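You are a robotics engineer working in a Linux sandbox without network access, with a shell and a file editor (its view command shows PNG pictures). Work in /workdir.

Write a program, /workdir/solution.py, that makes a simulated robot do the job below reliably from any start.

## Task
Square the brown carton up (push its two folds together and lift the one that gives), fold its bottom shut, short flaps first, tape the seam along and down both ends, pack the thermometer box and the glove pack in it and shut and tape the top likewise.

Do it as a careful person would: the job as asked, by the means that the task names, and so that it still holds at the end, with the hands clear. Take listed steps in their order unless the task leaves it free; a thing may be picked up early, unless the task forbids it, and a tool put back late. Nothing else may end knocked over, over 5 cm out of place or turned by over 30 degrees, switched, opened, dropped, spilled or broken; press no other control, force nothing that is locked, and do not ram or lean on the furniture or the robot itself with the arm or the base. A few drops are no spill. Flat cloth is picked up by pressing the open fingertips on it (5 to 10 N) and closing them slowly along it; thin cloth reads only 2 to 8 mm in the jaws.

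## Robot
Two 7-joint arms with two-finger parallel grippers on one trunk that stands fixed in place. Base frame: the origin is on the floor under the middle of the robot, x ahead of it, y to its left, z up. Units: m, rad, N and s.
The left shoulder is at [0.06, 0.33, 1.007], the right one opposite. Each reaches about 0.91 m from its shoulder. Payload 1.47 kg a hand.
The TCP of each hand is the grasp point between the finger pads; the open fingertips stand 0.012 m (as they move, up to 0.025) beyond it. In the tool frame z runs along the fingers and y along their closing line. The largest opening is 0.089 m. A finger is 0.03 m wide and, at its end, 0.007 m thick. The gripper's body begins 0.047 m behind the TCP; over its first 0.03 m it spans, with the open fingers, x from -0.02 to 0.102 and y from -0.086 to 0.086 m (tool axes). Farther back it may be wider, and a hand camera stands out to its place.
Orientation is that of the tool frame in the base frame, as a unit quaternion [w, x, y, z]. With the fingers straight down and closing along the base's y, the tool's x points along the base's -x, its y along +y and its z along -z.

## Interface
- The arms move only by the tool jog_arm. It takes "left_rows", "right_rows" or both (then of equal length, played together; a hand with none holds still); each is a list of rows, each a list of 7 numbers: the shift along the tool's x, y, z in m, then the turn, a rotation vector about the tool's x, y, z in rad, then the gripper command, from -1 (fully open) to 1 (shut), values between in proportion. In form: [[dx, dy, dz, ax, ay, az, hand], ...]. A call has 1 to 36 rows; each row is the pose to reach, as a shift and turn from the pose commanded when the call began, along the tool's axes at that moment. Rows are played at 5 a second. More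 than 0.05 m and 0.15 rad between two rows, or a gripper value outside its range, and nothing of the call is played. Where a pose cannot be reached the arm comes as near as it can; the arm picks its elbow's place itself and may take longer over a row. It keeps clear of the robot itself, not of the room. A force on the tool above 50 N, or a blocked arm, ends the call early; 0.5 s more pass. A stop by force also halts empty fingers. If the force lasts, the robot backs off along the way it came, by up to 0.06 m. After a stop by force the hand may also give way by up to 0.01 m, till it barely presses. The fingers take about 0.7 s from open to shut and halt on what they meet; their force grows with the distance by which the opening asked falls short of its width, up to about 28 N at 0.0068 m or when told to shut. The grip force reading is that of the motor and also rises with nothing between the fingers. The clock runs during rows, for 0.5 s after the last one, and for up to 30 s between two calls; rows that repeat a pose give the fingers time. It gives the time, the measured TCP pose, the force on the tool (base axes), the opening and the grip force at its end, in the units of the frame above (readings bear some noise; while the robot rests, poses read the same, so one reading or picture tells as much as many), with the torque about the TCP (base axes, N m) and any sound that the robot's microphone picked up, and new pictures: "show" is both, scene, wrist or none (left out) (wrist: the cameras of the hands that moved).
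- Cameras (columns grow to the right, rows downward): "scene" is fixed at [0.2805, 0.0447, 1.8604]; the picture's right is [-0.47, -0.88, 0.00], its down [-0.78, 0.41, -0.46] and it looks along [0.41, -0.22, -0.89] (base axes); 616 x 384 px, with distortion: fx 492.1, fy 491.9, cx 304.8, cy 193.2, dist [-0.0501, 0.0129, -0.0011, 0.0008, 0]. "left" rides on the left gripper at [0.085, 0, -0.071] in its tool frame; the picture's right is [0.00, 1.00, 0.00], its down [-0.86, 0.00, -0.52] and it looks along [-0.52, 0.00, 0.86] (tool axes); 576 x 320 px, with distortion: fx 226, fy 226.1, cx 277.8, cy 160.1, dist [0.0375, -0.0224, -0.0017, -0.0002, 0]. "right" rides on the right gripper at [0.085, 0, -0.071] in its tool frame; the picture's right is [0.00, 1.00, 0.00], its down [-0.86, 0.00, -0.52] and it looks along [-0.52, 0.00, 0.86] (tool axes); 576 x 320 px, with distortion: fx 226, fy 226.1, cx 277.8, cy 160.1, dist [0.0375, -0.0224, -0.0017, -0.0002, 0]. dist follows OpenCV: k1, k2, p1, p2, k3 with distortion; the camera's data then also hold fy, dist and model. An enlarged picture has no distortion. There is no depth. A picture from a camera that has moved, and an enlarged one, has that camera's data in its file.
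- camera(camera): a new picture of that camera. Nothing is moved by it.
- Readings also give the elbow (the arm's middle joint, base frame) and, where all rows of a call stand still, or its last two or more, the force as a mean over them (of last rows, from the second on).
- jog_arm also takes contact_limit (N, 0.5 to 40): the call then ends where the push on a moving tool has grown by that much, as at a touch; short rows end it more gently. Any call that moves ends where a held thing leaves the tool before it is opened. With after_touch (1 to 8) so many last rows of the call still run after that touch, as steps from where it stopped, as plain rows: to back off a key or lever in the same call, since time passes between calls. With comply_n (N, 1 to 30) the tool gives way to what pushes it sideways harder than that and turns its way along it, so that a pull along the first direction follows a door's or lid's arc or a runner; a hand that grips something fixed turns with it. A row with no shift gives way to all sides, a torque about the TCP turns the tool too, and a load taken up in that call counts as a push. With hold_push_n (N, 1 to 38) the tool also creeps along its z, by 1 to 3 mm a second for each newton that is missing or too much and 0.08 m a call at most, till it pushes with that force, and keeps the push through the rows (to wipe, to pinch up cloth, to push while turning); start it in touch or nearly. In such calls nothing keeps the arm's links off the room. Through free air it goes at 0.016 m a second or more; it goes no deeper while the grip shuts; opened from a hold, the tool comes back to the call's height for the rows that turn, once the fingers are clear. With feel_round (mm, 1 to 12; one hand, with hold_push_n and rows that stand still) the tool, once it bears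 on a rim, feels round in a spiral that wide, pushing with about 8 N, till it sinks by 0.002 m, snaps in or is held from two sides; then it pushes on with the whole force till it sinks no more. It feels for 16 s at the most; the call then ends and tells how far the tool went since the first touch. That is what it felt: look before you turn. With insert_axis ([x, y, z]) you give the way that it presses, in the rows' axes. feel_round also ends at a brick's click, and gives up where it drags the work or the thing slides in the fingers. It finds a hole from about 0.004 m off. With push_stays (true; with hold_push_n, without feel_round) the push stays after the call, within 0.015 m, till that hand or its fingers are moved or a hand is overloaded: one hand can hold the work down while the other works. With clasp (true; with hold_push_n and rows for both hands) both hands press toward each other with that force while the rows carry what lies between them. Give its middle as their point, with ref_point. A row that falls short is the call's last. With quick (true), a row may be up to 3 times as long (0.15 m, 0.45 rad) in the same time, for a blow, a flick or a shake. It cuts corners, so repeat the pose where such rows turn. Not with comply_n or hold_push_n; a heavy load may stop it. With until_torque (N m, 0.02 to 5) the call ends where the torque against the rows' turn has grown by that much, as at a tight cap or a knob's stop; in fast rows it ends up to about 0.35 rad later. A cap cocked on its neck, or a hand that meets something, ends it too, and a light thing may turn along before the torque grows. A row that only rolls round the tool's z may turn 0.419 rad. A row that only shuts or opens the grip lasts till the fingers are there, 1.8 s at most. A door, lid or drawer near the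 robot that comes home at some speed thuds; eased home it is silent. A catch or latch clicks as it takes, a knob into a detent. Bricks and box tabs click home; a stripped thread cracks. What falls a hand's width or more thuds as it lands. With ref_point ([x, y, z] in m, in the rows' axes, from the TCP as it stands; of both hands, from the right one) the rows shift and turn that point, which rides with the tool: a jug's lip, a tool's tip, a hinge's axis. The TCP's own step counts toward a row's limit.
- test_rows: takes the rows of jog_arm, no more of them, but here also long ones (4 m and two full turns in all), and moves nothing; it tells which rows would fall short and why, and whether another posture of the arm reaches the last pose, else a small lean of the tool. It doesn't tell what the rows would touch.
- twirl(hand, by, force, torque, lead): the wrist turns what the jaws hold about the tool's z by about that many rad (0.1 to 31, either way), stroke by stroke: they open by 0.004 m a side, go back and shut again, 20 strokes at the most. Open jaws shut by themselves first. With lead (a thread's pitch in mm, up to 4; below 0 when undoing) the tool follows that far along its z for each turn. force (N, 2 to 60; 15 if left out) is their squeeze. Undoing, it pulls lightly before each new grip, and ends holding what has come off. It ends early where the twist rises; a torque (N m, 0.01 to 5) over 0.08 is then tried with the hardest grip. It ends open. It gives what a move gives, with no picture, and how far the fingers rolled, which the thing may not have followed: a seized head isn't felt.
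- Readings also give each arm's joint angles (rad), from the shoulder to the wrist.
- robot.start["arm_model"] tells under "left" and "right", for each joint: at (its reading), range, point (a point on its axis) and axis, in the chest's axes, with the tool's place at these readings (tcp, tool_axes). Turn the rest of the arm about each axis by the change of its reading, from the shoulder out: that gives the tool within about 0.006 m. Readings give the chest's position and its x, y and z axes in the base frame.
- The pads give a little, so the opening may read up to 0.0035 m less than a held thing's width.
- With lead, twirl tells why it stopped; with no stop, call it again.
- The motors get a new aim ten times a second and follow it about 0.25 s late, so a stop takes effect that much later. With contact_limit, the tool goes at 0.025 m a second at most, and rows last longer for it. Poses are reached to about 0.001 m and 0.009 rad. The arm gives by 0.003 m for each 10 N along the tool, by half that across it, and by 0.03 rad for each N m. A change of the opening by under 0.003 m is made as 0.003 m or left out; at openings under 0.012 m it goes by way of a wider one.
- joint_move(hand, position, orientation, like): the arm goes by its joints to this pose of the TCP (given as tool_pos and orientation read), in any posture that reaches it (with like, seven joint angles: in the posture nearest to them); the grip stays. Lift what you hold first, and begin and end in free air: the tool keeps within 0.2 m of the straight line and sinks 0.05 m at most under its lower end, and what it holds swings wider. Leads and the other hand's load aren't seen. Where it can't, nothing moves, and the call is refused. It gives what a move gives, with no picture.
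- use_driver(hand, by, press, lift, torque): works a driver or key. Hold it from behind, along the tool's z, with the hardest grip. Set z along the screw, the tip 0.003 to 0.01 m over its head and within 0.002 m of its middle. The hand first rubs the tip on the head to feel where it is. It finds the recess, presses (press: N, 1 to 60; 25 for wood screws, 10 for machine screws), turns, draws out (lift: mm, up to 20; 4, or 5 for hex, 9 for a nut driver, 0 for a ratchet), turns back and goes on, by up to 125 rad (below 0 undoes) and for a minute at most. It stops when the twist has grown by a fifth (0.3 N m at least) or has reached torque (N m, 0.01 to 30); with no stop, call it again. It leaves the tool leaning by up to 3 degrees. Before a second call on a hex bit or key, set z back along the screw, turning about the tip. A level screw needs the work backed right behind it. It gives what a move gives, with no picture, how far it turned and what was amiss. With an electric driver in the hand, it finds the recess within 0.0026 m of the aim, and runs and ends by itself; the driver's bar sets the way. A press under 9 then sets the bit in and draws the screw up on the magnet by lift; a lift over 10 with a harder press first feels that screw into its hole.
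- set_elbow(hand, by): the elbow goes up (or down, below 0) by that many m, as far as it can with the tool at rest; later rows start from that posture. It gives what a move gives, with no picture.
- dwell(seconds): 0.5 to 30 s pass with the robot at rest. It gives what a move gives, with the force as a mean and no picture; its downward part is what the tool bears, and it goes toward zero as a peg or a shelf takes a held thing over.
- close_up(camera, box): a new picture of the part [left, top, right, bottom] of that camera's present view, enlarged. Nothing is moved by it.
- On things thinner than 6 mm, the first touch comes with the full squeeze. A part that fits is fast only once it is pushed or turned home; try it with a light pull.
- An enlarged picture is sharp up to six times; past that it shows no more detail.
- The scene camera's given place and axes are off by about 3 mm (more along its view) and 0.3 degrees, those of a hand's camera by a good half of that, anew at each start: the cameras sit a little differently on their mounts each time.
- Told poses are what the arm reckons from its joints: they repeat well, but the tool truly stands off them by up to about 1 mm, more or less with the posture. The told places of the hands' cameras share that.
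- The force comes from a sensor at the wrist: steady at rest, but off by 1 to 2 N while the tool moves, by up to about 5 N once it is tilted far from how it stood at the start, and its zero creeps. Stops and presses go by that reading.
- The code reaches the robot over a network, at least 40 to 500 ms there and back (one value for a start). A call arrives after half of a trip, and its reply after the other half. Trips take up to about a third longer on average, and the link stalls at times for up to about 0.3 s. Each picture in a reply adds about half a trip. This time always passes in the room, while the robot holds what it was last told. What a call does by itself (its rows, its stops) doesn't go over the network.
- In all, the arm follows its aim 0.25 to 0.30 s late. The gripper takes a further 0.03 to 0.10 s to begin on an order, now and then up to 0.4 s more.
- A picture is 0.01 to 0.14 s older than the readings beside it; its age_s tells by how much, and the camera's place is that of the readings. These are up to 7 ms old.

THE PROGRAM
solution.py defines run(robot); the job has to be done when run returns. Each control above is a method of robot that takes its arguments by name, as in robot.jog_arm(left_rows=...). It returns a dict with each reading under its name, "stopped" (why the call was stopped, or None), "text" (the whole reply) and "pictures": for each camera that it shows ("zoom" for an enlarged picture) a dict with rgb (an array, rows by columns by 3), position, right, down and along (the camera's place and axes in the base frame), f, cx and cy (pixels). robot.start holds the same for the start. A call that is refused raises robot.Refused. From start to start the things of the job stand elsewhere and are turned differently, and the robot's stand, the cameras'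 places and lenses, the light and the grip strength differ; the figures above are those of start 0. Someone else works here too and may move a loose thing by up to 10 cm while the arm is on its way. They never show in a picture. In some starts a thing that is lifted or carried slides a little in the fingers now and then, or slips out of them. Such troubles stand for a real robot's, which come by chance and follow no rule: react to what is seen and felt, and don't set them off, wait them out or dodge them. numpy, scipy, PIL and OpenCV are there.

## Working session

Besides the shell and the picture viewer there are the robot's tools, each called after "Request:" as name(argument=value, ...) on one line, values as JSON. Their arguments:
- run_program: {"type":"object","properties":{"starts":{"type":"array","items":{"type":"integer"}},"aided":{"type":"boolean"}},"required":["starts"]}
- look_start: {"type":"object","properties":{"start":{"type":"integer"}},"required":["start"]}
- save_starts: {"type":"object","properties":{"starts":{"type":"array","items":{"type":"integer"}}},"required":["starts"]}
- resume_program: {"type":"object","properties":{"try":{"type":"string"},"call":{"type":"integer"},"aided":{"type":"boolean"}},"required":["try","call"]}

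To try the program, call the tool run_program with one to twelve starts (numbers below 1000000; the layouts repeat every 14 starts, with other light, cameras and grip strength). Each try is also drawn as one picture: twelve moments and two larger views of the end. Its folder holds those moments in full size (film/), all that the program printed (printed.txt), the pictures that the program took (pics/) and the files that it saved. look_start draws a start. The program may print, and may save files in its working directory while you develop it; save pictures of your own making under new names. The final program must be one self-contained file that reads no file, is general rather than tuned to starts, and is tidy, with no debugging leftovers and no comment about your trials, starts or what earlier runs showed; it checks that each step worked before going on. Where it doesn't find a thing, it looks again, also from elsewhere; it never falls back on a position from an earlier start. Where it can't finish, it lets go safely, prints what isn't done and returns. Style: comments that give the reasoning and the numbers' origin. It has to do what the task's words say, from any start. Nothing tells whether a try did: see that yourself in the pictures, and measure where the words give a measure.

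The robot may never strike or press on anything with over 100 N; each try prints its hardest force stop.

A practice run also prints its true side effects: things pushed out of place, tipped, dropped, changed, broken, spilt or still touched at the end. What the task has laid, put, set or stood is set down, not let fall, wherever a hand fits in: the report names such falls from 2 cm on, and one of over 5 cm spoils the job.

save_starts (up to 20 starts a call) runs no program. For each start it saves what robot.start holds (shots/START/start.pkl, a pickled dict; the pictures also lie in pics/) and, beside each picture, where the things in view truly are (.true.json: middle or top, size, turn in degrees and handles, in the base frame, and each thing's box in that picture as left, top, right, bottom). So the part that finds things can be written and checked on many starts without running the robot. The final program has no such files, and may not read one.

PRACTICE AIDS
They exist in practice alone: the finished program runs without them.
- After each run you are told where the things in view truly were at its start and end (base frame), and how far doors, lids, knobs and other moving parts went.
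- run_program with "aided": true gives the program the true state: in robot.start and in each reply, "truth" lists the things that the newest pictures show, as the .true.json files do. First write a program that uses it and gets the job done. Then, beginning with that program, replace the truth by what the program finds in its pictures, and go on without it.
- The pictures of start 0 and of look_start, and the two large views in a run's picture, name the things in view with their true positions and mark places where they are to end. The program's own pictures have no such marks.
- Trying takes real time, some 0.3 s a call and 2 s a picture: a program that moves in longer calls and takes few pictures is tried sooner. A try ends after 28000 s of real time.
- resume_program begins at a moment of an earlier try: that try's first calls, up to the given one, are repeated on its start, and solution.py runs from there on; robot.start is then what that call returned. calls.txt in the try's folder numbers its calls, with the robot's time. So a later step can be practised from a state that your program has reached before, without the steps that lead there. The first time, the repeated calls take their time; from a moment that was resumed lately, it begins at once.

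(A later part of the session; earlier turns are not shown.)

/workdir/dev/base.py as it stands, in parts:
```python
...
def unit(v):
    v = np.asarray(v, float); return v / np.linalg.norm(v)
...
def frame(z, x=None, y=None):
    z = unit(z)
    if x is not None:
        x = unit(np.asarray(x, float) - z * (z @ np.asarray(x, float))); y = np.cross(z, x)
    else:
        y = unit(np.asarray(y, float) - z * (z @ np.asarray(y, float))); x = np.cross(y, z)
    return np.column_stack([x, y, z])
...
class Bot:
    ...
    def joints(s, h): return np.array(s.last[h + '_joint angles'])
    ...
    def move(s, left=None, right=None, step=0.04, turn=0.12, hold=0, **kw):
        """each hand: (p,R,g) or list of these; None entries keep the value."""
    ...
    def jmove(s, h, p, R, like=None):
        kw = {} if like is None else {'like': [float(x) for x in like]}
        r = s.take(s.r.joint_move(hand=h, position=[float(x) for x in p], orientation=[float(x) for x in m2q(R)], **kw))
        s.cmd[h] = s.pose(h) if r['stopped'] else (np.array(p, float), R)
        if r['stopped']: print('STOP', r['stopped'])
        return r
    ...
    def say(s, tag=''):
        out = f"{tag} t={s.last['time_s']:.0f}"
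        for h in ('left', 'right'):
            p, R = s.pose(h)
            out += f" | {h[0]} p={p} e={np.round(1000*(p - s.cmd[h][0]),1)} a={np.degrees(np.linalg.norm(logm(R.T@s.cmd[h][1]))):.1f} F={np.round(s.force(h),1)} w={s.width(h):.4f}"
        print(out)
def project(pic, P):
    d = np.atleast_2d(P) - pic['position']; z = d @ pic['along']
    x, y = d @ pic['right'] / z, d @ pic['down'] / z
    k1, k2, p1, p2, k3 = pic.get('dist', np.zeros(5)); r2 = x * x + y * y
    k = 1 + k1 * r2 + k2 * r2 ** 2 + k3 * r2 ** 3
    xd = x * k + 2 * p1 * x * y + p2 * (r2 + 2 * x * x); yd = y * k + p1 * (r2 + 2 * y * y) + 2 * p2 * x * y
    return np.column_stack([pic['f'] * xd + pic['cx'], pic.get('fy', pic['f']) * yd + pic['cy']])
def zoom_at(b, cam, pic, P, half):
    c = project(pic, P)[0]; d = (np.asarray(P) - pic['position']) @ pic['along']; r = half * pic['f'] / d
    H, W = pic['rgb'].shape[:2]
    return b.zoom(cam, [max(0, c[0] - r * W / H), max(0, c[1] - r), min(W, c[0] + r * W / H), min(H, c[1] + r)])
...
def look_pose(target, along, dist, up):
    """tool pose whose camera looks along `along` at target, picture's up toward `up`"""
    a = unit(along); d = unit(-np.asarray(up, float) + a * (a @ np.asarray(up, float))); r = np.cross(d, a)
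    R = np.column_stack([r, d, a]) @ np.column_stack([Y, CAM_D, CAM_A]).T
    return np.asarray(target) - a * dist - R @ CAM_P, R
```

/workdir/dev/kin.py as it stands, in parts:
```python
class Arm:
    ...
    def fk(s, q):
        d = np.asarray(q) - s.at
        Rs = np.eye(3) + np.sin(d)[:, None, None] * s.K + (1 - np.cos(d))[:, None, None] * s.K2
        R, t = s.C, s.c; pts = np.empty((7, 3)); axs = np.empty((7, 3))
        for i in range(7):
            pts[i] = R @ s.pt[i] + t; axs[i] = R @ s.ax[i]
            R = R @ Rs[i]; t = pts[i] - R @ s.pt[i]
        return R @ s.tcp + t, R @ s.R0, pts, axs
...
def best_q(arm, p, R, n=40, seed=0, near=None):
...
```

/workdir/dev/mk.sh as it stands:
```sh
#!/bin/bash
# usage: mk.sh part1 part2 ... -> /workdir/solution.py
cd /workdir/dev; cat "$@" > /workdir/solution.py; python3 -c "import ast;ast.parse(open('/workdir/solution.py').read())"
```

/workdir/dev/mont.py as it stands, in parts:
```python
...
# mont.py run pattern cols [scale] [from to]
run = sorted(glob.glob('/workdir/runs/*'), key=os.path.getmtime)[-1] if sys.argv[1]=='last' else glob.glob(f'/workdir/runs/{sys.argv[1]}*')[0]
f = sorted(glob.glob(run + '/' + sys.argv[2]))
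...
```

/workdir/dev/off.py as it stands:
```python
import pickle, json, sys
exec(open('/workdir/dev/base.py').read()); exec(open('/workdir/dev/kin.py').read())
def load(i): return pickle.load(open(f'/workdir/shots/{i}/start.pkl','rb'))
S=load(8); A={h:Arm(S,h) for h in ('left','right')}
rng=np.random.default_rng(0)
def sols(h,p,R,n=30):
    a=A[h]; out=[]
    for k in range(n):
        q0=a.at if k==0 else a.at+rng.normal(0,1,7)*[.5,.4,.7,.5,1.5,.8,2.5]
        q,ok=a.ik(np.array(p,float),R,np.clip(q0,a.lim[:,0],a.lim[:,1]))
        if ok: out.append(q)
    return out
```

View /workdir/tmp/b.png

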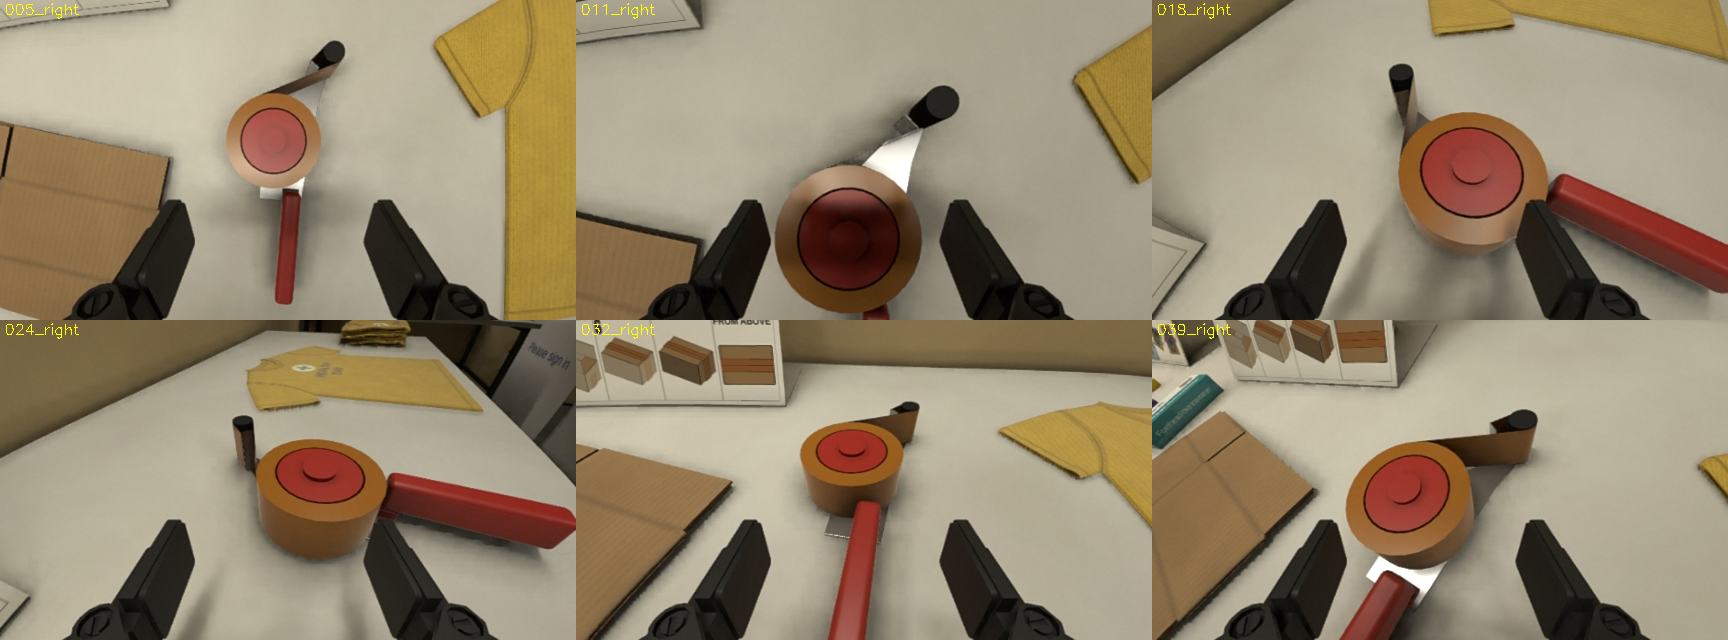

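View /workdir/tmp/a.png

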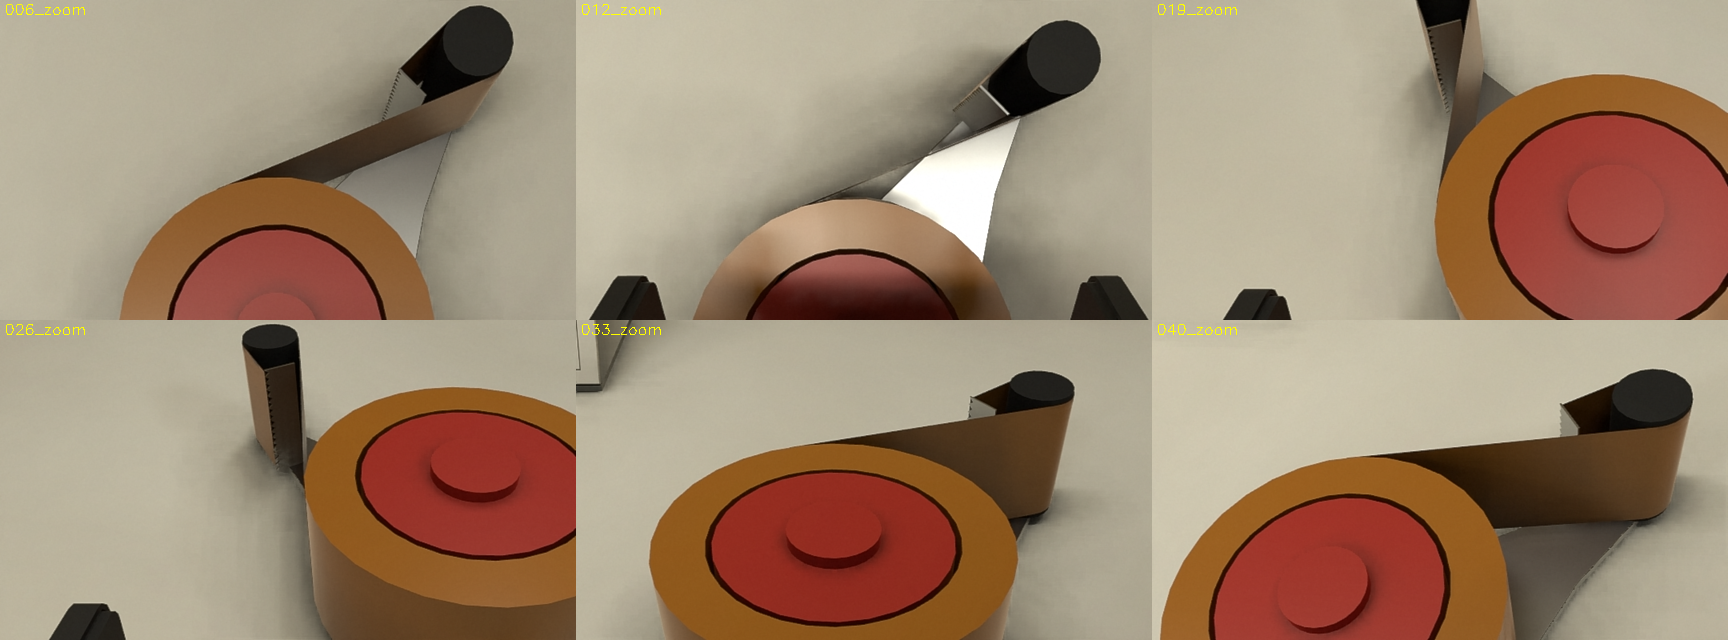

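```bash
cd /workdir/dev; cat >> off.py <<'E'
import glob
def lp(path):
    d=json.load(open(path[:-4]+'.json')); d={k:(np.array(v) if isinstance(v,list) else v) for k,v in d.items()}
    d['rgb']=cv2.imread(path)[:,:,::-1].copy(); return d
def ray(pic,uv):
    K=np.array([[pic['f'],0,pic['cx']],[0,pic.get('fy',pic['f']),pic['cy']],[0,0,1]])
    n=cv2.undistortPoints(np.array(uv,float).reshape(-1,1,2),K,np.array(pic.get('dist',np.zeros(5)),float)).reshape(-1,2)
    return n[:,:1]*pic['right']+n[:,1:]*pic['down']+pic['along']
def onz(pic,uv,z):
    r=ray(pic,uv); return pic['position']+r*((z-pic['position'][2])/r[:,2:3])
def tri(obs):
    M=np.zeros((3,3));v=np.zeros(3)
    for pic,uv in obs:
        r=unit(ray(pic,uv)[0]); P=np.eye(3)-np.outer(r,r); M+=P; v+=P@pic['position']
    x=np.linalg.solve(M,v); return x,[np.round(project(p,x)[0]-uv,1) for p,uv in obs]
def rectify(pic,o,e1,e2,n1,n2,res):
    a,b=np.meshgrid(np.arange(n1)*res,np.arange(n2)*res)
    P=np.asarray(o)+a.reshape(-1,1)*e1+b.reshape(-1,1)*e2
    m=project(pic,P).astype(np.float32).reshape(n2,n1,2)
    return cv2.remap(pic['rgb'],m[...,0],m[...,1],cv2.INTER_LINEAR)
def save(im,name='a'): cv2.imwrite(f'/workdir/tmp/{name}.png',np.ascontiguousarray(im[:,:,::-1]))
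E
python3 -c "
exec(open('off.py').read())
R='/workdir/runs/004_start8/pics/'
z={k:lp(R+f'{k:03d}_zoom.png') for k in (6,12,19,26,33,40)}
w={k:lp(R+f'{k:03d}_right.png') for k in (5,11,18,24,32,39)}
print('roller top',tri([(z[6],(478,41)),(z[12],(1063-576,57)),(z[26],(270,18)),(z[33],(1042-576,65)),(z[40],(1652-1152,75))]))
print('blade tip top',tri([(z[6],(401,69)),(z[12],(986-576,86)),(z[26],(266,49)),(z[33],(971-576,78)),(z[40],(1561-1152,84))]))
print('blade root top',tri([(z[12],(1008-576,113)),(z[26],(293,44)),(z[40],(1578-1152,104))]))
print('hub top',tri([(z[19],(1616-1152,206)),(z[26],(475,147)),(z[33],(833-576,210)),(z[40],(1323-1152,262))]))
print('roller rad', onz(z[12],[(1026-576,57),(1100-576,57),(1063-576,21),(1063-576,94)],0.777))
ims=[]
for k,zz in ((5,0.776),(5,0.767),(5,0.722),(39,0.722)):
    im=rectify(w[k],[0.92,-0.47,zz],-Y,-X,400,760,0.0005)
    for i in range(0,760,40): cv2.line(im,(0,i),(8,i),(0,0,255)); cv2.putText(im,'%.2f'%(0.92-i*.0005),(10,i+4),0,0.35,(0,0,255))
    for i in range(0,400,40): cv2.line(im,(i,0),(i,8),(0,0,255)); cv2.putText(im,'%.2f'%(-0.47-i*.0005),(i-15,20),0,0.35,(0,0,255))
    ims.append(im)
save(np.hstack(ims))
"

```

```text
roller top (array([ 0.8725, -0.624 ,  0.7751]), [array([-0.2, -0.2]), array([-0.8, -0.4]), array([-0.2, -1.4]), array([0.4, 1.3]), array([-0.7,  0.4])])
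blade tip top (array([ 0.863 , -0.598 ,  0.7745]), [array([0.3, 0.6]), array([-4.2,  0.3]), array([-0.1, -0.1]), array([ 2.3, -1.2]), array([1. , 0.3])])
blade root top (array([ 0.8546, -0.6061,  0.7746]), [array([-1.5, -1. ]), array([-0.2, -1.7]), array([-0. ,  2.3])])
hub top (array([ 0.7727, -0.5551,  0.777 ]), [array([-2.3, -1.5]), array([-1.2, -1.3]), array([-0.5,  0.1]), array([-2. ,  3.7])])
roller rad [[ 0.8719 -0.6116  0.777 ]
 [ 0.8719 -0.6354  0.777 ]
 [ 0.8834 -0.6235  0.777 ]
 [ 0.86   -0.6235  0.777 ]]
```

View /workdir/tmp/a.png

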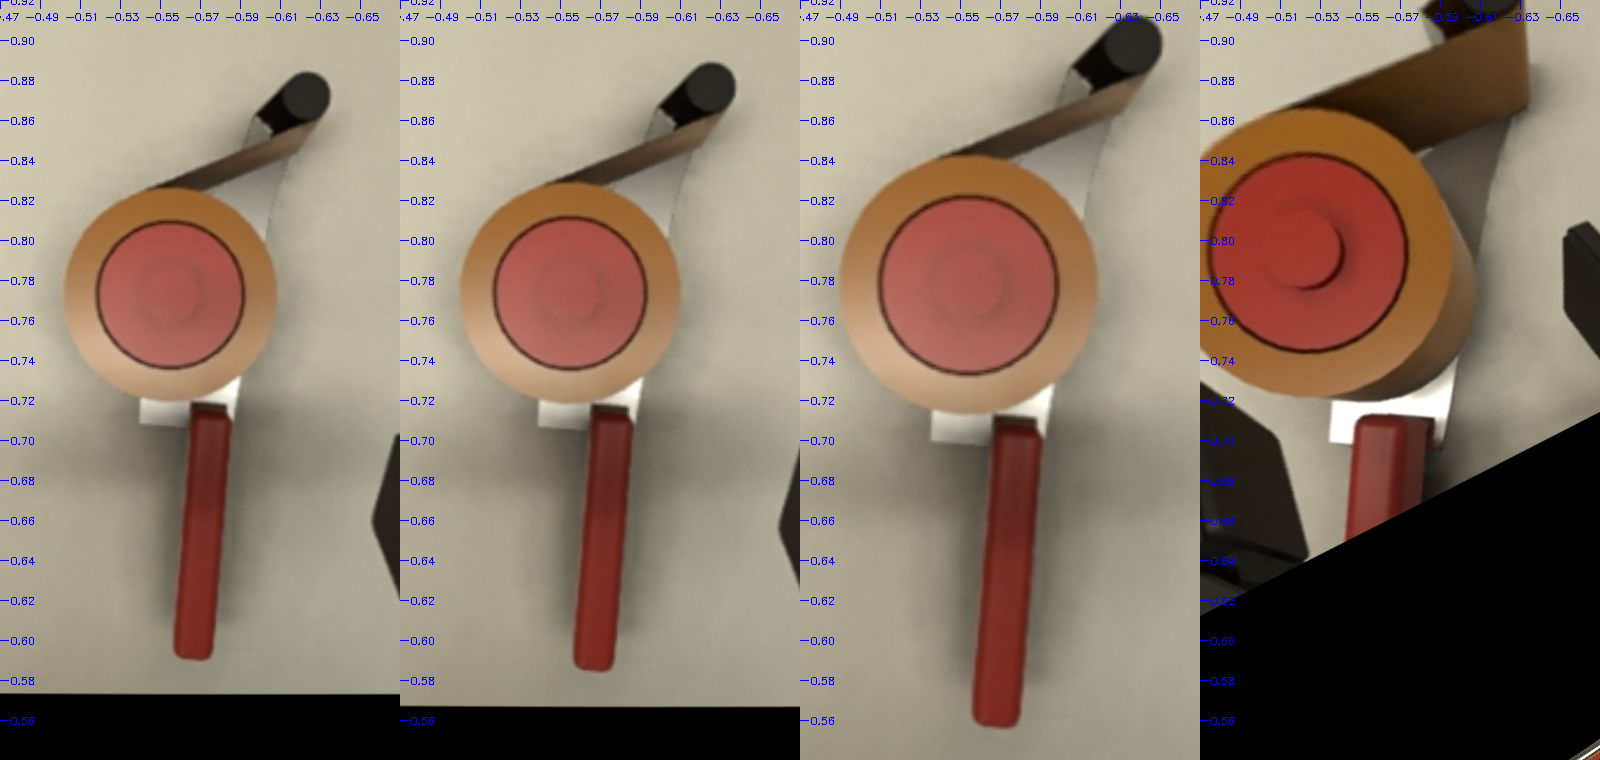

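```bash
cd /workdir/dev; cat > e2.py <<'E'
def run(robot):
    b = Bot(robot); A = {h:Arm(robot.start, h) for h in ('left','right')}
    # right hand horizontal, pointing along +x, left camera looks at it from the side
    P = np.array([0.62,-0.2,1.0])
    p,R = look_pose(P-[0.08,0,0],[0.0,-1,0],0.33,Z)
    b.jmove('left',p,R,best_q(A['left'],p,R)); b.say()
    for Rr,g in ((frame(X,x=Z),-1),(frame(X,x=-Y),-1),(frame(X,x=-Y),0),(frame(X,x=-Y),1)):
        b.jmove('right',P,Rr,best_q(A['right'],P,Rr)); b.move(right=(None,None,g),hold=4); b.say()
        pic=b.pic('left'); zoom_at(b,'left',pic,P-[0.05,0,0],0.1); 
    b.pic('right')
    pic=b.pic('scene')
E
./mk.sh base.py kin.py e2.py; python3 -c "
exec(open('off.py').read())
P = np.array([0.62,-0.2,1.0])
p,R = look_pose(P-[0.08,0,0],[0.0,-1,0],0.33,Z); print(p,best_q(A['left'],p,R))
for Rr in (frame(X,x=Z),frame(X,x=-Y)): print(best_q(A['right'],P,Rr))
"
```

```text
[0.54   0.0253 0.9639] [-0.1386  0.8109  0.3017  1.9428  1.7646  1.8435 -2.7314]
[ 0.3222  0.5027  0.1013  2.4006  0.4189 -1.37   -0.1419]
[ 0.2458  0.5089  0.1864  2.3966  0.4144 -1.3833  1.3903]
```

Request:
run_program(starts=[8])

```text
start 8: the program crashed; ended at 0 s after 1 calls; force stops 0; side effects: none; picture: runs/005_start8/film.png
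truly, at the start (base frame, m): brown carton middle [0.686, -0.155, 0.722], turned -102.0 degrees; thermometer box middle [0.79, 0.02, 0.74], turned 9.0 degrees; brown carton inside top [0.642, -0.146, 0.793], turned -102.0 degrees; glove pack middle [0.709, 0.128, 0.739], turned -3.0 degrees; brown carton back bottom flap middle [0.572, -0.274, 0.731], turned to 0.0 degrees (shut 90.0, open 0.0); brown carton back wall middle [0.657, -0.292, 0.731], turned to 178.0 degrees (shut 90.0, open 0.0); brown carton back top flap middle [0.741, -0.31, 0.731], turned to 0.0 degrees (shut 90.0, open 0.0); brown carton front bottom flap middle [0.601, -0.137, 0.722], turned to 0.0 degrees (shut 90.0, open 0.0); pleated filter middle [0.65, 0.25, 0.731], turned 180.0 degrees; brown carton left bottom flap middle [0.612, -0.104, 0.728], turned to 0.0 degrees (shut 90.0, open 0.0); brown carton left wall middle [0.693, -0.121, 0.728], turned to 2.0 degrees (shut 90.0, open 0.0); pleated filter middle [0.65, 0.335, 0.731], turned 180.0 degrees; red tape gun middle [0.736, -0.562, 0.749], turned -5.0 degrees; filter cover middle [0.745, 0.243, 0.732], turned 180.0 degrees; brown carton front top flap middle [0.77, -0.173, 0.722], turned to 0.0 degrees (shut 90.0, open 0.0); brown carton left top flap middle [0.774, -0.138, 0.728], turned to 0.0 degrees (shut 90.0, open 0.0)
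truly, at the end (base frame, m): brown carton middle [0.686, -0.155, 0.722], turned -102.0 degrees; thermometer box middle [0.79, 0.02, 0.74], turned 9.0 degrees; brown carton inside top [0.642, -0.146, 0.793], turned -102.0 degrees; glove pack middle [0.709, 0.128, 0.739], turned -3.0 degrees; brown carton back bottom flap middle [0.572, -0.274, 0.731], turned to 0.0 degrees (shut 90.0, open 0.0); brown carton back wall middle [0.657, -0.292, 0.731], turned to 178.0 degrees (shut 90.0, open 0.0); brown carton back top flap middle [0.741, -0.31, 0.731], turned to 0.0 degrees (shut 90.0, open 0.0); brown carton front bottom flap middle [0.601, -0.137, 0.722], turned to 0.0 degrees (shut 90.0, open 0.0); pleated filter middle [0.65, 0.25, 0.731], turned 180.0 degrees; brown carton left bottom flap middle [0.612, -0.104, 0.728], turned to 0.0 degrees (shut 90.0, open 0.0); brown carton left wall middle [0.693, -0.121, 0.728], turned to 2.0 degrees (shut 90.0, open 0.0); pleated filter middle [0.65, 0.335, 0.731], turned 180.0 degrees; red tape gun middle [0.736, -0.562, 0.749], turned -5.0 degrees; filter cover middle [0.745, 0.243, 0.732], turned 180.0 degrees; brown carton front top flap middle [0.77, -0.173, 0.722], turned to 0.0 degrees (shut 90.0, open 0.0); brown carton left top flap middle [0.774, -0.138, 0.728], turned to 0.0 degrees (shut 90.0, open 0.0)
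truly, parts that move: brown carton back bottom flap turns from 90 (shut) to 0 (open) degrees: 0 at the start, 0 to 0 on the way, 0 at the end; brown carton back wall turns from 90 (shut) to 0 (open) degrees: 178 at the start, 178 to 178 on the way, 178 at the end; brown carton back top flap turns from 90 (shut) to 0 (open) degrees: 0 at the start, 0 to 0 on the way, 0 at the end; brown carton front bottom flap turns from 90 (shut) to 0 (open) degrees: 0 at the start, 0 to 0 on the way, 0 at the end; brown carton left bottom flap turns from 90 (shut) to 0 (open) degrees: 0 at the start, 0 to 0 on the way, 0 at the end; brown carton left wall turns from 90 (shut) to 0 (open) degrees: 2 at the start, 2 to 2 on the way, 2 at the end; brown carton front top flap turns from 90 (shut) to 0 (open) degrees: 0 at the start, 0 to 0 on the way, 0 at the end; brown carton left top flap turns from 90 (shut) to 0 (open) degrees: 0 at the start, 0 to 0 on the way, 0 at the end
Traceback (most recent call last):
  File "solution.py", line 145, in run
    b.jmove('left',p,R,best_q(A['left'],p,R)); b.say()
    ~~~~~~~^^^^^^^^^^^^^^^^^^^^^^^^^^^^^^^^^^
  File "solution.py", line 71, in jmove
    r = s.take(s.r.joint_move(hand=h, position=[float(x) for x in p], orientation=[float(x) for x in m2q(R)], **kw))
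               ~~~~~~~~~~~~~~^^^^^^^^^^^^^^^^^^^^^^^^^^^^^^^^^^^^^^^^^^^^^^^^^^^^^^^^^^^^^^^^^^^^^^^^^^^^^^^^^^^^^^
Refused: it found no way there; nothing moved
```

```bash
cd /workdir/dev; cat >> kin.py <<'E'
def goq(b, arm, h, q1, depth=0):
    p, R, _, _ = arm.fk(q1)
    try:
        return b.jmove(h, p, R, q1)
    except b.r.Refused as e:
        print('refused', h, p, e)
        if depth >= 2: raise
        goq(b, arm, h, (b.joints(h) + q1) / 2, depth + 1)
        return goq(b, arm, h, q1, depth + 1)
E
cat > e2.py <<'E'
def run(robot):
    b = Bot(robot); A = {h:Arm(robot.start, h) for h in ('left','right')}
    b.move(left=([0.5,0.35,1.05],))
    P = np.array([0.62,-0.2,1.0])
    p,R = look_pose(P-[0.08,0,0],[0.0,-1,0],0.36,Z)
    q=best_q(A['left'],p+[0,0.2,0.05],R); print(q)
    goq(b,A['left'],'left',q); b.move(left=(p,R)); b.say()
    for Rr,g in ((frame(X,x=Z),-1),(frame(X,x=-Y),-1),(frame(X,x=-Y),0),(frame(X,x=-Y),1)):
        goq(b,A['right'],'right',best_q(A['right'],P,Rr)); b.move(right=(P,Rr,g),hold=4); b.say()
        pic=b.pic('left'); zoom_at(b,'left',pic,P-[0.05,0,0],0.1); 
    b.pic('right')
    pic=b.pic('scene')
E
./mk.sh base.py kin.py e2.py
```

```text
(no output)
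```

Request:
run_program(starts=[8], aided=true)

```text
start 8: the program crashed; ended at 6 s after 6 calls; force stops 0; side effects: none; picture: runs/006_start8/film.png
truly, at the start (base frame, m): brown carton middle [0.686, -0.155, 0.722], turned -102.0 degrees; thermometer box middle [0.79, 0.02, 0.74], turned 9.0 degrees; brown carton inside top [0.642, -0.146, 0.793], turned -102.0 degrees; glove pack middle [0.709, 0.128, 0.739], turned -3.0 degrees; brown carton back bottom flap middle [0.572, -0.274, 0.731], turned to 0.0 degrees (shut 90.0, open 0.0); brown carton back wall middle [0.657, -0.292, 0.731], turned to 178.0 degrees (shut 90.0, open 0.0); brown carton back top flap middle [0.741, -0.31, 0.731], turned to 0.0 degrees (shut 90.0, open 0.0); brown carton front bottom flap middle [0.601, -0.137, 0.722], turned to 0.0 degrees (shut 90.0, open 0.0); pleated filter middle [0.65, 0.25, 0.731], turned 180.0 degrees; brown carton left bottom flap middle [0.612, -0.104, 0.728], turned to 0.0 degrees (shut 90.0, open 0.0); brown carton left wall middle [0.693, -0.121, 0.728], turned to 2.0 degrees (shut 90.0, open 0.0); pleated filter middle [0.65, 0.335, 0.731], turned 180.0 degrees; red tape gun middle [0.736, -0.562, 0.749], turned -5.0 degrees; filter cover middle [0.745, 0.243, 0.732], turned 180.0 degrees; brown carton front top flap middle [0.77, -0.173, 0.722], turned to 0.0 degrees (shut 90.0, open 0.0); brown carton left top flap middle [0.774, -0.138, 0.728], turned to 0.0 degrees (shut 90.0, open 0.0)
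truly, at the end (base frame, m): brown carton middle [0.686, -0.155, 0.722], turned -102.0 degrees; thermometer box middle [0.79, 0.02, 0.74], turned 9.0 degrees; brown carton inside top [0.642, -0.146, 0.793], turned -102.0 degrees; glove pack middle [0.709, 0.128, 0.739], turned -3.0 degrees; brown carton back bottom flap middle [0.572, -0.274, 0.731], turned to 0.0 degrees (shut 90.0, open 0.0); brown carton back wall middle [0.657, -0.292, 0.731], turned to 178.0 degrees (shut 90.0, open 0.0); pleated filter middle [0.65, 0.25, 0.731], turned 180.0 degrees; pleated filter middle [0.65, 0.335, 0.731], turned 180.0 degrees; brown carton back top flap middle [0.741, -0.31, 0.731], turned to 0.0 degrees (shut 90.0, open 0.0); brown carton front bottom flap middle [0.601, -0.137, 0.722], turned to 0.0 degrees (shut 90.0, open 0.0); brown carton left bottom flap middle [0.612, -0.104, 0.728], turned to 0.0 degrees (shut 90.0, open 0.0); filter cover middle [0.745, 0.243, 0.732], turned 180.0 degrees; brown carton left wall middle [0.693, -0.121, 0.728], turned to 2.0 degrees (shut 90.0, open 0.0); filter cover middle [0.745, 0.335, 0.732], turned 180.0 degrees; red tape gun middle [0.736, -0.562, 0.749], turned -5.0 degrees; brown carton front top flap middle [0.77, -0.173, 0.722], turned to 0.0 degrees (shut 90.0, open 0.0)
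truly, parts that move: brown carton back bottom flap turns from 90 (shut) to 0 (open) degrees: 0 at the start, 0 to 0 on the way, 0 at the end; brown carton back wall turns from 90 (shut) to 0 (open) degrees: 178 at the start, 178 to 178 on the way, 178 at the end; brown carton back top flap turns from 90 (shut) to 0 (open) degrees: 0 at the start, 0 to 0 on the way, 0 at the end; brown carton front bottom flap turns from 90 (shut) to 0 (open) degrees: 0 at the start, 0 to 0 on the way, 0 at the end; brown carton left bottom flap turns from 90 (shut) to 0 (open) degrees: 0 at the start, 0 to 0 on the way, 0 at the end; brown carton left wall turns from 90 (shut) to 0 (open) degrees: 2 at the start, 2 to 2 on the way, 2 at the end; brown carton front top flap turns from 90 (shut) to 0 (open) degrees: 0 at the start, 0 to 0 on the way, 0 at the end; brown carton left top flap turns from 90 (shut) to 0 (open) degrees: 0 at the start, 0 to 0 on the way, 0 at the end
 p, R, q1)
           ~~~~~~~^^^^^^^^^^^^^
  File "solution.py", line 71, in jmove
    r = s.take(s.r.joint_move(hand=h, position=[float(x) for x in p], orientation=[float(x) for x in m2q(R)], **kw))
               ~~~~~~~~~~~~~~^^^^^^^^^^^^^^^^^^^^^^^^^^^^^^^^^^^^^^^^^^^^^^^^^^^^^^^^^^^^^^^^^^^^^^^^^^^^^^^^^^^^^^
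           ~~~~~~~~~~~~^^
Refused: it found no way there; nothing moved

During handling of the above exception, another exception occurred:

Traceback (most recent call last):
  File "solution.py", line 143, in goq
    return b.jmove(h, p, R, q1)
           ~~~~~~~^^^^^^^^^^^^^
  File "solution.py", line 71, in jmove
    r = s.take(s.r.joint_move(hand=h, position=[float(x) for x in p], orientation=[float(x) for x in m2q(R)], **kw))
               ~~~~~~~~~~~~~~^^^^^^^^^^^^^^^^^^^^^^^^^^^^^^^^^^^^^^^^^^^^^^^^^^^^^^^^^^^^^^^^^^^^^^^^^^^^^^^^^^^^^^
Refused: it found no way there; nothing moved

During handling of the above exception, another exception occurred:

Traceback (most recent call last):
  File "solution.py", line 155, in run
    goq(b,A['left'],'left',q); b.move(left=(p,R)); b.say()
    ~~~^^^^^^^^^^^^^^^^^^^^^^
  File "solution.py", line 148, in goq
    return goq(b, arm, h, q1, depth + 1)
  File "solution.py", line 148, in goq
    return goq(b, arm, h, q1, depth + 1)
  File "solution.py", line 143, in goq
    return b.jmove(h, p, R, q1)
           ~~~~~~~^^^^^^^^^^^^^
  File "solution.py", line 71, in jmove
    r = s.take(s.r.joint_move(hand=h, position=[float(x) for x in p], orientation=[float(x) for x in m2q(R)], **kw))
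               ~~~~~~~~~~~~~~^^^^^^^^^^^^^^^^^^^^^^^^^^^^^^^^^^^^^^^^^^^^^^^^^^^^^^^^^^^^^^^^^^^^^^^^^^^^^^^^^^^^^^
Refused: it found no way there; nothing moved
```

```bash
cd /workdir/dev; cat > /tmp/x.py <<'E'
exec(open('/workdir/dev/off.py').read())
import os
R=sorted(glob.glob('/workdir/runs/*'))[-1]
fs=sorted(glob.glob(R+'/pics/*_left.png'))[1:]; zs=sorted(glob.glob(R+'/pics/*_zoom.png'))
ims=[]
for f in (fs[0],zs[0],fs[1],zs[1],zs[2],zs[3]):
    im=rectify(lp(f),[0.66,-0.2,1.16],-X,-Z,600,460,0.0006) if 'zoom' in f else rectify(lp(f),[0.72,-0.2,1.3],-X,-Z,600,460,0.001)
    x0,z0,r=(0.04,0.16,0.0006) if 'zoom' in f else (0.1,0.3,0.001)
    for v in np.arange(-0.5,0.3,0.02 if 'zoom' in f else 0.05):
        i=int(round((x0-v)/r)); cv2.line(im,(i,0),(i,8),(255,0,0)); cv2.putText(im,'%d'%round(v*100),(i-8,20),0,0.35,(255,0,0))
        i=int(round((z0-v)/r)); cv2.line(im,(0,i),(8,i),(255,0,0)); cv2.putText(im,'%d'%round(v*100),(10,i+4),0,0.35,(255,0,0))
    ims.append(im)
save(np.vstack([np.hstack(ims[:3]),np.hstack(ims[3:])]))
E
python3 /tmp/x.py
```

```text
Traceback (most recent call last):
  File "/tmp/x.py", line 6, in <module>
    for f in (fs[0],zs[0],fs[1],zs[1],zs[2],zs[3]):
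              ~~^^^
IndexError: list index out of range
```

View /workdir/tmp/a.png

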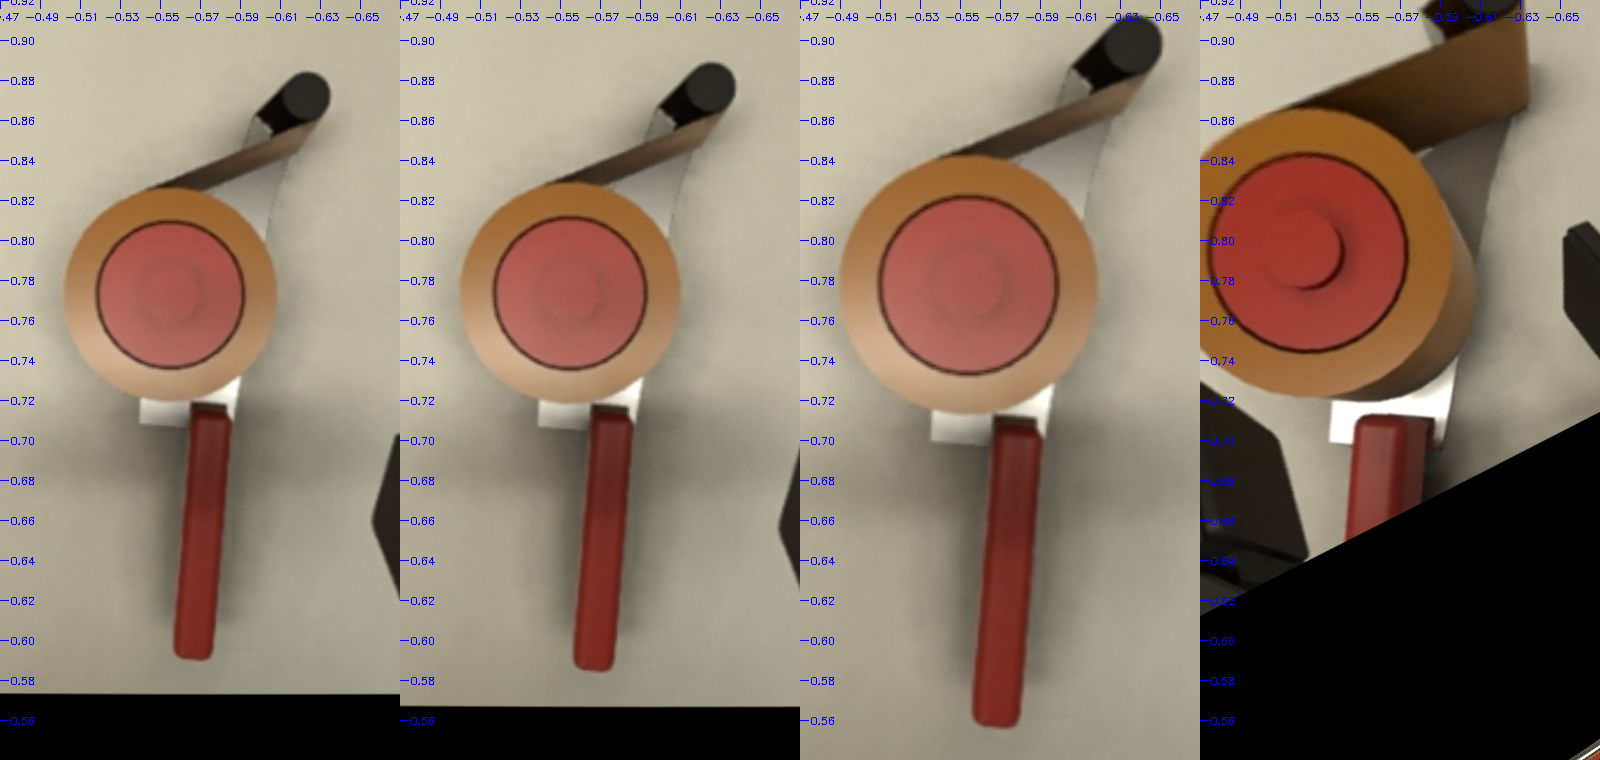

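```bash
cd /workdir; head -8 runs/006_start8/printed.txt | cut -c1-200; cat runs/006_start8/calls.txt
```

```text
[-0.4157  0.7005  0.0537  1.9192  1.5377  2.1895 -2.5182]
refused left [0.54   0.2553 1.014 ] it found no way there; nothing moved
refused left [0.54   0.2553 1.014 ] it found no way there; nothing moved
refused left [0.54   0.2553 1.014 ] it found no way there; nothing moved
Traceback (most recent call last):
  File "solution.py", line 143, in goq
    return b.jmove(h, p, R, q1)
           ~~~~~~~^^^^^^^^^^^^^
1 2.1 s jog_arm
2 4.5 s joint_move
3 6.1 s joint_move
```

```bash
cd /workdir/dev; cat > tail.py <<'E'
def run(robot):
    import traceback
    try:
        main(robot)
    except Exception as e:
        print('EXC', repr(e), [(f.name, f.lineno) for f in traceback.extract_tb(e.__traceback__)][-5:])
E
cat > e2.py <<'E'
def main(robot):
    b = Bot(robot); A = {h:Arm(robot.start, h) for h in ('left','right')}
    b.move(left=([0.5,0.35,1.05],))
    P = np.array([0.76,-0.15,1.05]); t=unit([1,0.7,0]); s=np.cross(t,Z)
    p,R = look_pose(P-0.08*t,s,0.36,Z)
    q=best_q(A['left'],p,R); print(q)
    goq(b,A['left'],'left',q); b.say()
    for Rr,g in ((frame(t,x=Z),-1),(frame(t,x=s),-1),(frame(t,x=s),0),(frame(t,x=s),1)):
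        goq(b,A['right'],'right',best_q(A['right'],P,Rr)); b.move(right=(P,Rr,g),hold=4); b.say()
        pic=b.pic('left'); zoom_at(b,'left',pic,P-0.05*t,0.1); 
    b.pic('right')
    pic=b.pic('scene')
E
./mk.sh base.py kin.py e2.py tail.py; python3 -c "
exec(open('off.py').read())
P = np.array([0.76,-0.15,1.05]); t=unit([1,0.7,0]); s=np.cross(t,Z)
p,R = look_pose(P-0.08*t,s,0.36,Z); print(p,best_q(A['left'],p,R))
for Rr in (frame(t,x=Z),frame(t,x=s)): print(best_q(A['right'],P,Rr))
"; sed -i 's/\[0.66,-0.2,1.16\],-X/P+0.04*t+0.16*Z,-t/; s/\[0.72,-0.2,1.3\],-X/P+0.1*t+0.3*Z,-t/; s/^ims=\[\]/ims=[];P = np.array([0.76,-0.15,1.05]); t=unit([1,0.7,0])/' /tmp/x.py
```

```text
[0.5481 0.0133 1.0139] [-0.2041  1.1442  0.7138  2.0091 -0.9452 -1.5527 -0.3359]
[ 0.0206  0.7304  0.0033  1.6999 -0.7226 -0.9956  0.4445]
[-0.3008  0.771   0.4511  1.7488 -0.7569 -0.8598  1.7594]
```

Request:
run_program(starts=[0], aided=true)

```text
start 0: the program ran to its end; ended at 45 s after 26 calls; force stops 0; side effects: none; picture: runs/007_start0/film.png
truly, at the start (base frame, m): thermometer box middle [0.76, 0.0, 0.74], turned -21.0 degrees; brown carton inside top [0.632, -0.214, 0.793], turned -106.0 degrees; glove pack middle [0.741, 0.105, 0.739], turned 0.0 degrees; brown carton back bottom flap middle [0.554, -0.338, 0.731], turned to 0.0 degrees (shut 90.0, open 0.0); brown carton right bottom flap middle [0.548, -0.373, 0.724], turned to -0.0 degrees (shut 90.0, open 0.0); brown carton front bottom flap middle [0.592, -0.203, 0.722], turned to 0.0 degrees (shut 90.0, open 0.0); brown carton left bottom flap middle [0.605, -0.17, 0.728], turned to 0.0 degrees (shut 90.0, open 0.0); pleated filter middle [0.65, 0.335, 0.731], turned 180.0 degrees; brown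 carton back wall middle [0.637, -0.361, 0.731], turned to 178.0 degrees (shut 90.0, open 0.0); brown carton left wall middle [0.684, -0.192, 0.728], turned to 2.0 degrees (shut 90.0, open 0.0)
truly, at the end (base frame, m): thermometer box middle [0.76, 0.0, 0.74], turned -21.0 degrees; brown carton inside top [0.632, -0.214, 0.793], turned -106.0 degrees; glove pack middle [0.741, 0.105, 0.739], turned 0.0 degrees; brown carton left top flap middle [0.764, -0.215, 0.728], turned to 0.0 degrees (shut 90.0, open 0.0); brown carton left wall middle [0.684, -0.192, 0.728], turned to 2.0 degrees (shut 90.0, open 0.0); brown carton front top flap middle [0.758, -0.25, 0.722], turned to 0.0 degrees (shut 90.0, open 0.0); brown carton left bottom flap middle [0.605, -0.17, 0.728], turned to 0.0 degrees (shut 90.0, open 0.0); carton leaflet middle [1.031, -0.175, 0.853], turned -82.0 degrees; brown carton front bottom flap middle [0.592, -0.203, 0.722], turned to 0.0 degrees (shut 90.0, open 0.0); pleated filter middle [0.65, 0.25, 0.731], turned 180.0 degrees; brown carton back top flap middle [0.72, -0.384, 0.731], turned to 0.0 degrees (shut 90.0, open 0.0); brown carton back wall middle [0.637, -0.361, 0.731], turned to 178.0 degrees (shut 90.0, open 0.0); filter cover middle [0.745, 0.243, 0.732], turned 180.0 degrees; brown carton back bottom flap middle [0.554, -0.338, 0.731], turned to 0.0 degrees (shut 90.0, open 0.0); pleated filter middle [0.65, 0.335, 0.731], turned 180.0 degrees
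truly, parts that move: brown carton back bottom flap turns from 90 (shut) to 0 (open) degrees: 0 at the start, 0 to 0 on the way, 0 at the end; brown carton right bottom flap turns from 90 (shut) to 0 (open) degrees: -0 at the start, -0 to -0 on the way, -0 at the end; brown carton front bottom flap turns from 90 (shut) to 0 (open) degrees: 0 at the start, 0 to 0 on the way, 0 at the end; brown carton left bottom flap turns from 90 (shut) to 0 (open) degrees: 0 at the start, 0 to 0 on the way, 0 at the end; brown carton back wall turns from 90 (shut) to 0 (open) degrees: 178 at the start, 178 to 178 on the way, 178 at the end; brown carton left wall turns from 90 (shut) to 0 (open) degrees: 2 at the start, 2 to 2 on the way, 2 at the end; brown carton left top flap turns from 90 (shut) to 0 (open) degrees: 0 at the start, 0 to 0 on the way, 0 at the end; brown carton front top flap turns from 90 (shut) to 0 (open) degrees: 0 at the start, 0 to 0 on the way, 0 at the end
[-0.2044  1.1447  0.7146  2.0099 -0.9452 -1.5525 -0.337 ]
refused left [0.5481 0.0133 1.0139] it found no way there; nothing moved
refused left [0.5481 0.0133 1.0139] it found no way there; nothing moved
 t=16 | l p=[0.5481 0.0136 1.0137] e=[ 0.   0.3 -0.2] a=0.5 F=[ 0.2 -0.5  1. ] w=0.0887 | r p=[ 0.3135 -0.2345  0.9638] e=[0. 0. 0.] a=0.0 F=[-0.1  0.2  0.1] w=0.0887
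 t=23 | l p=[0.5479 0.0133 1.014 ] e=[-0.2  0.   0.1] a=0.5 F=[ 0.5 -0.1  1.2] w=0.0887 | r p=[ 0.7596 -0.1501  1.0501] e=[-0.4 -0.1  0.1] a=0.2 F=[0.2 0.4 0.7] w=0.0887
 t=31 | l p=[0.5478 0.0134 1.0141] e=[-0.3  0.1  0.2] a=0.3 F=[ 0.7 -0.1  1.4] w=0.0887 | r p=[ 0.76   -0.1502  1.0501] e=[ 0.  -0.2  0.1] a=0.2 F=[0.3 0.3 0.6] w=0.0887
refused right [ 0.76 -0.15  1.05] it found no way there; nothing moved
 t=38 | l p=[0.5478 0.0133 1.0141] e=[-0.3  0.   0.2] a=0.3 F=[ 0.7 -0.3  1.3] w=0.0887 | r p=[ 0.7605 -0.15    1.0498] e=[ 0.5  0.  -0.2] a=0.2 F=[0.4 0.5 0.5] w=0.0450
 t=43 | l p=[0.5478 0.0133 1.0141] e=[-0.3  0.   0.2] a=0.3 F=[ 0.7 -0.3  1.2] w=0.0887 | r p=[ 0.7605 -0.15    1.0498] e=[ 0.5  0.  -0.2] a=0.2 F=[0.3 0.5 0.5] w=0.0000
```

```bash
python3 /tmp/x.py
```

```text
(no output)
```

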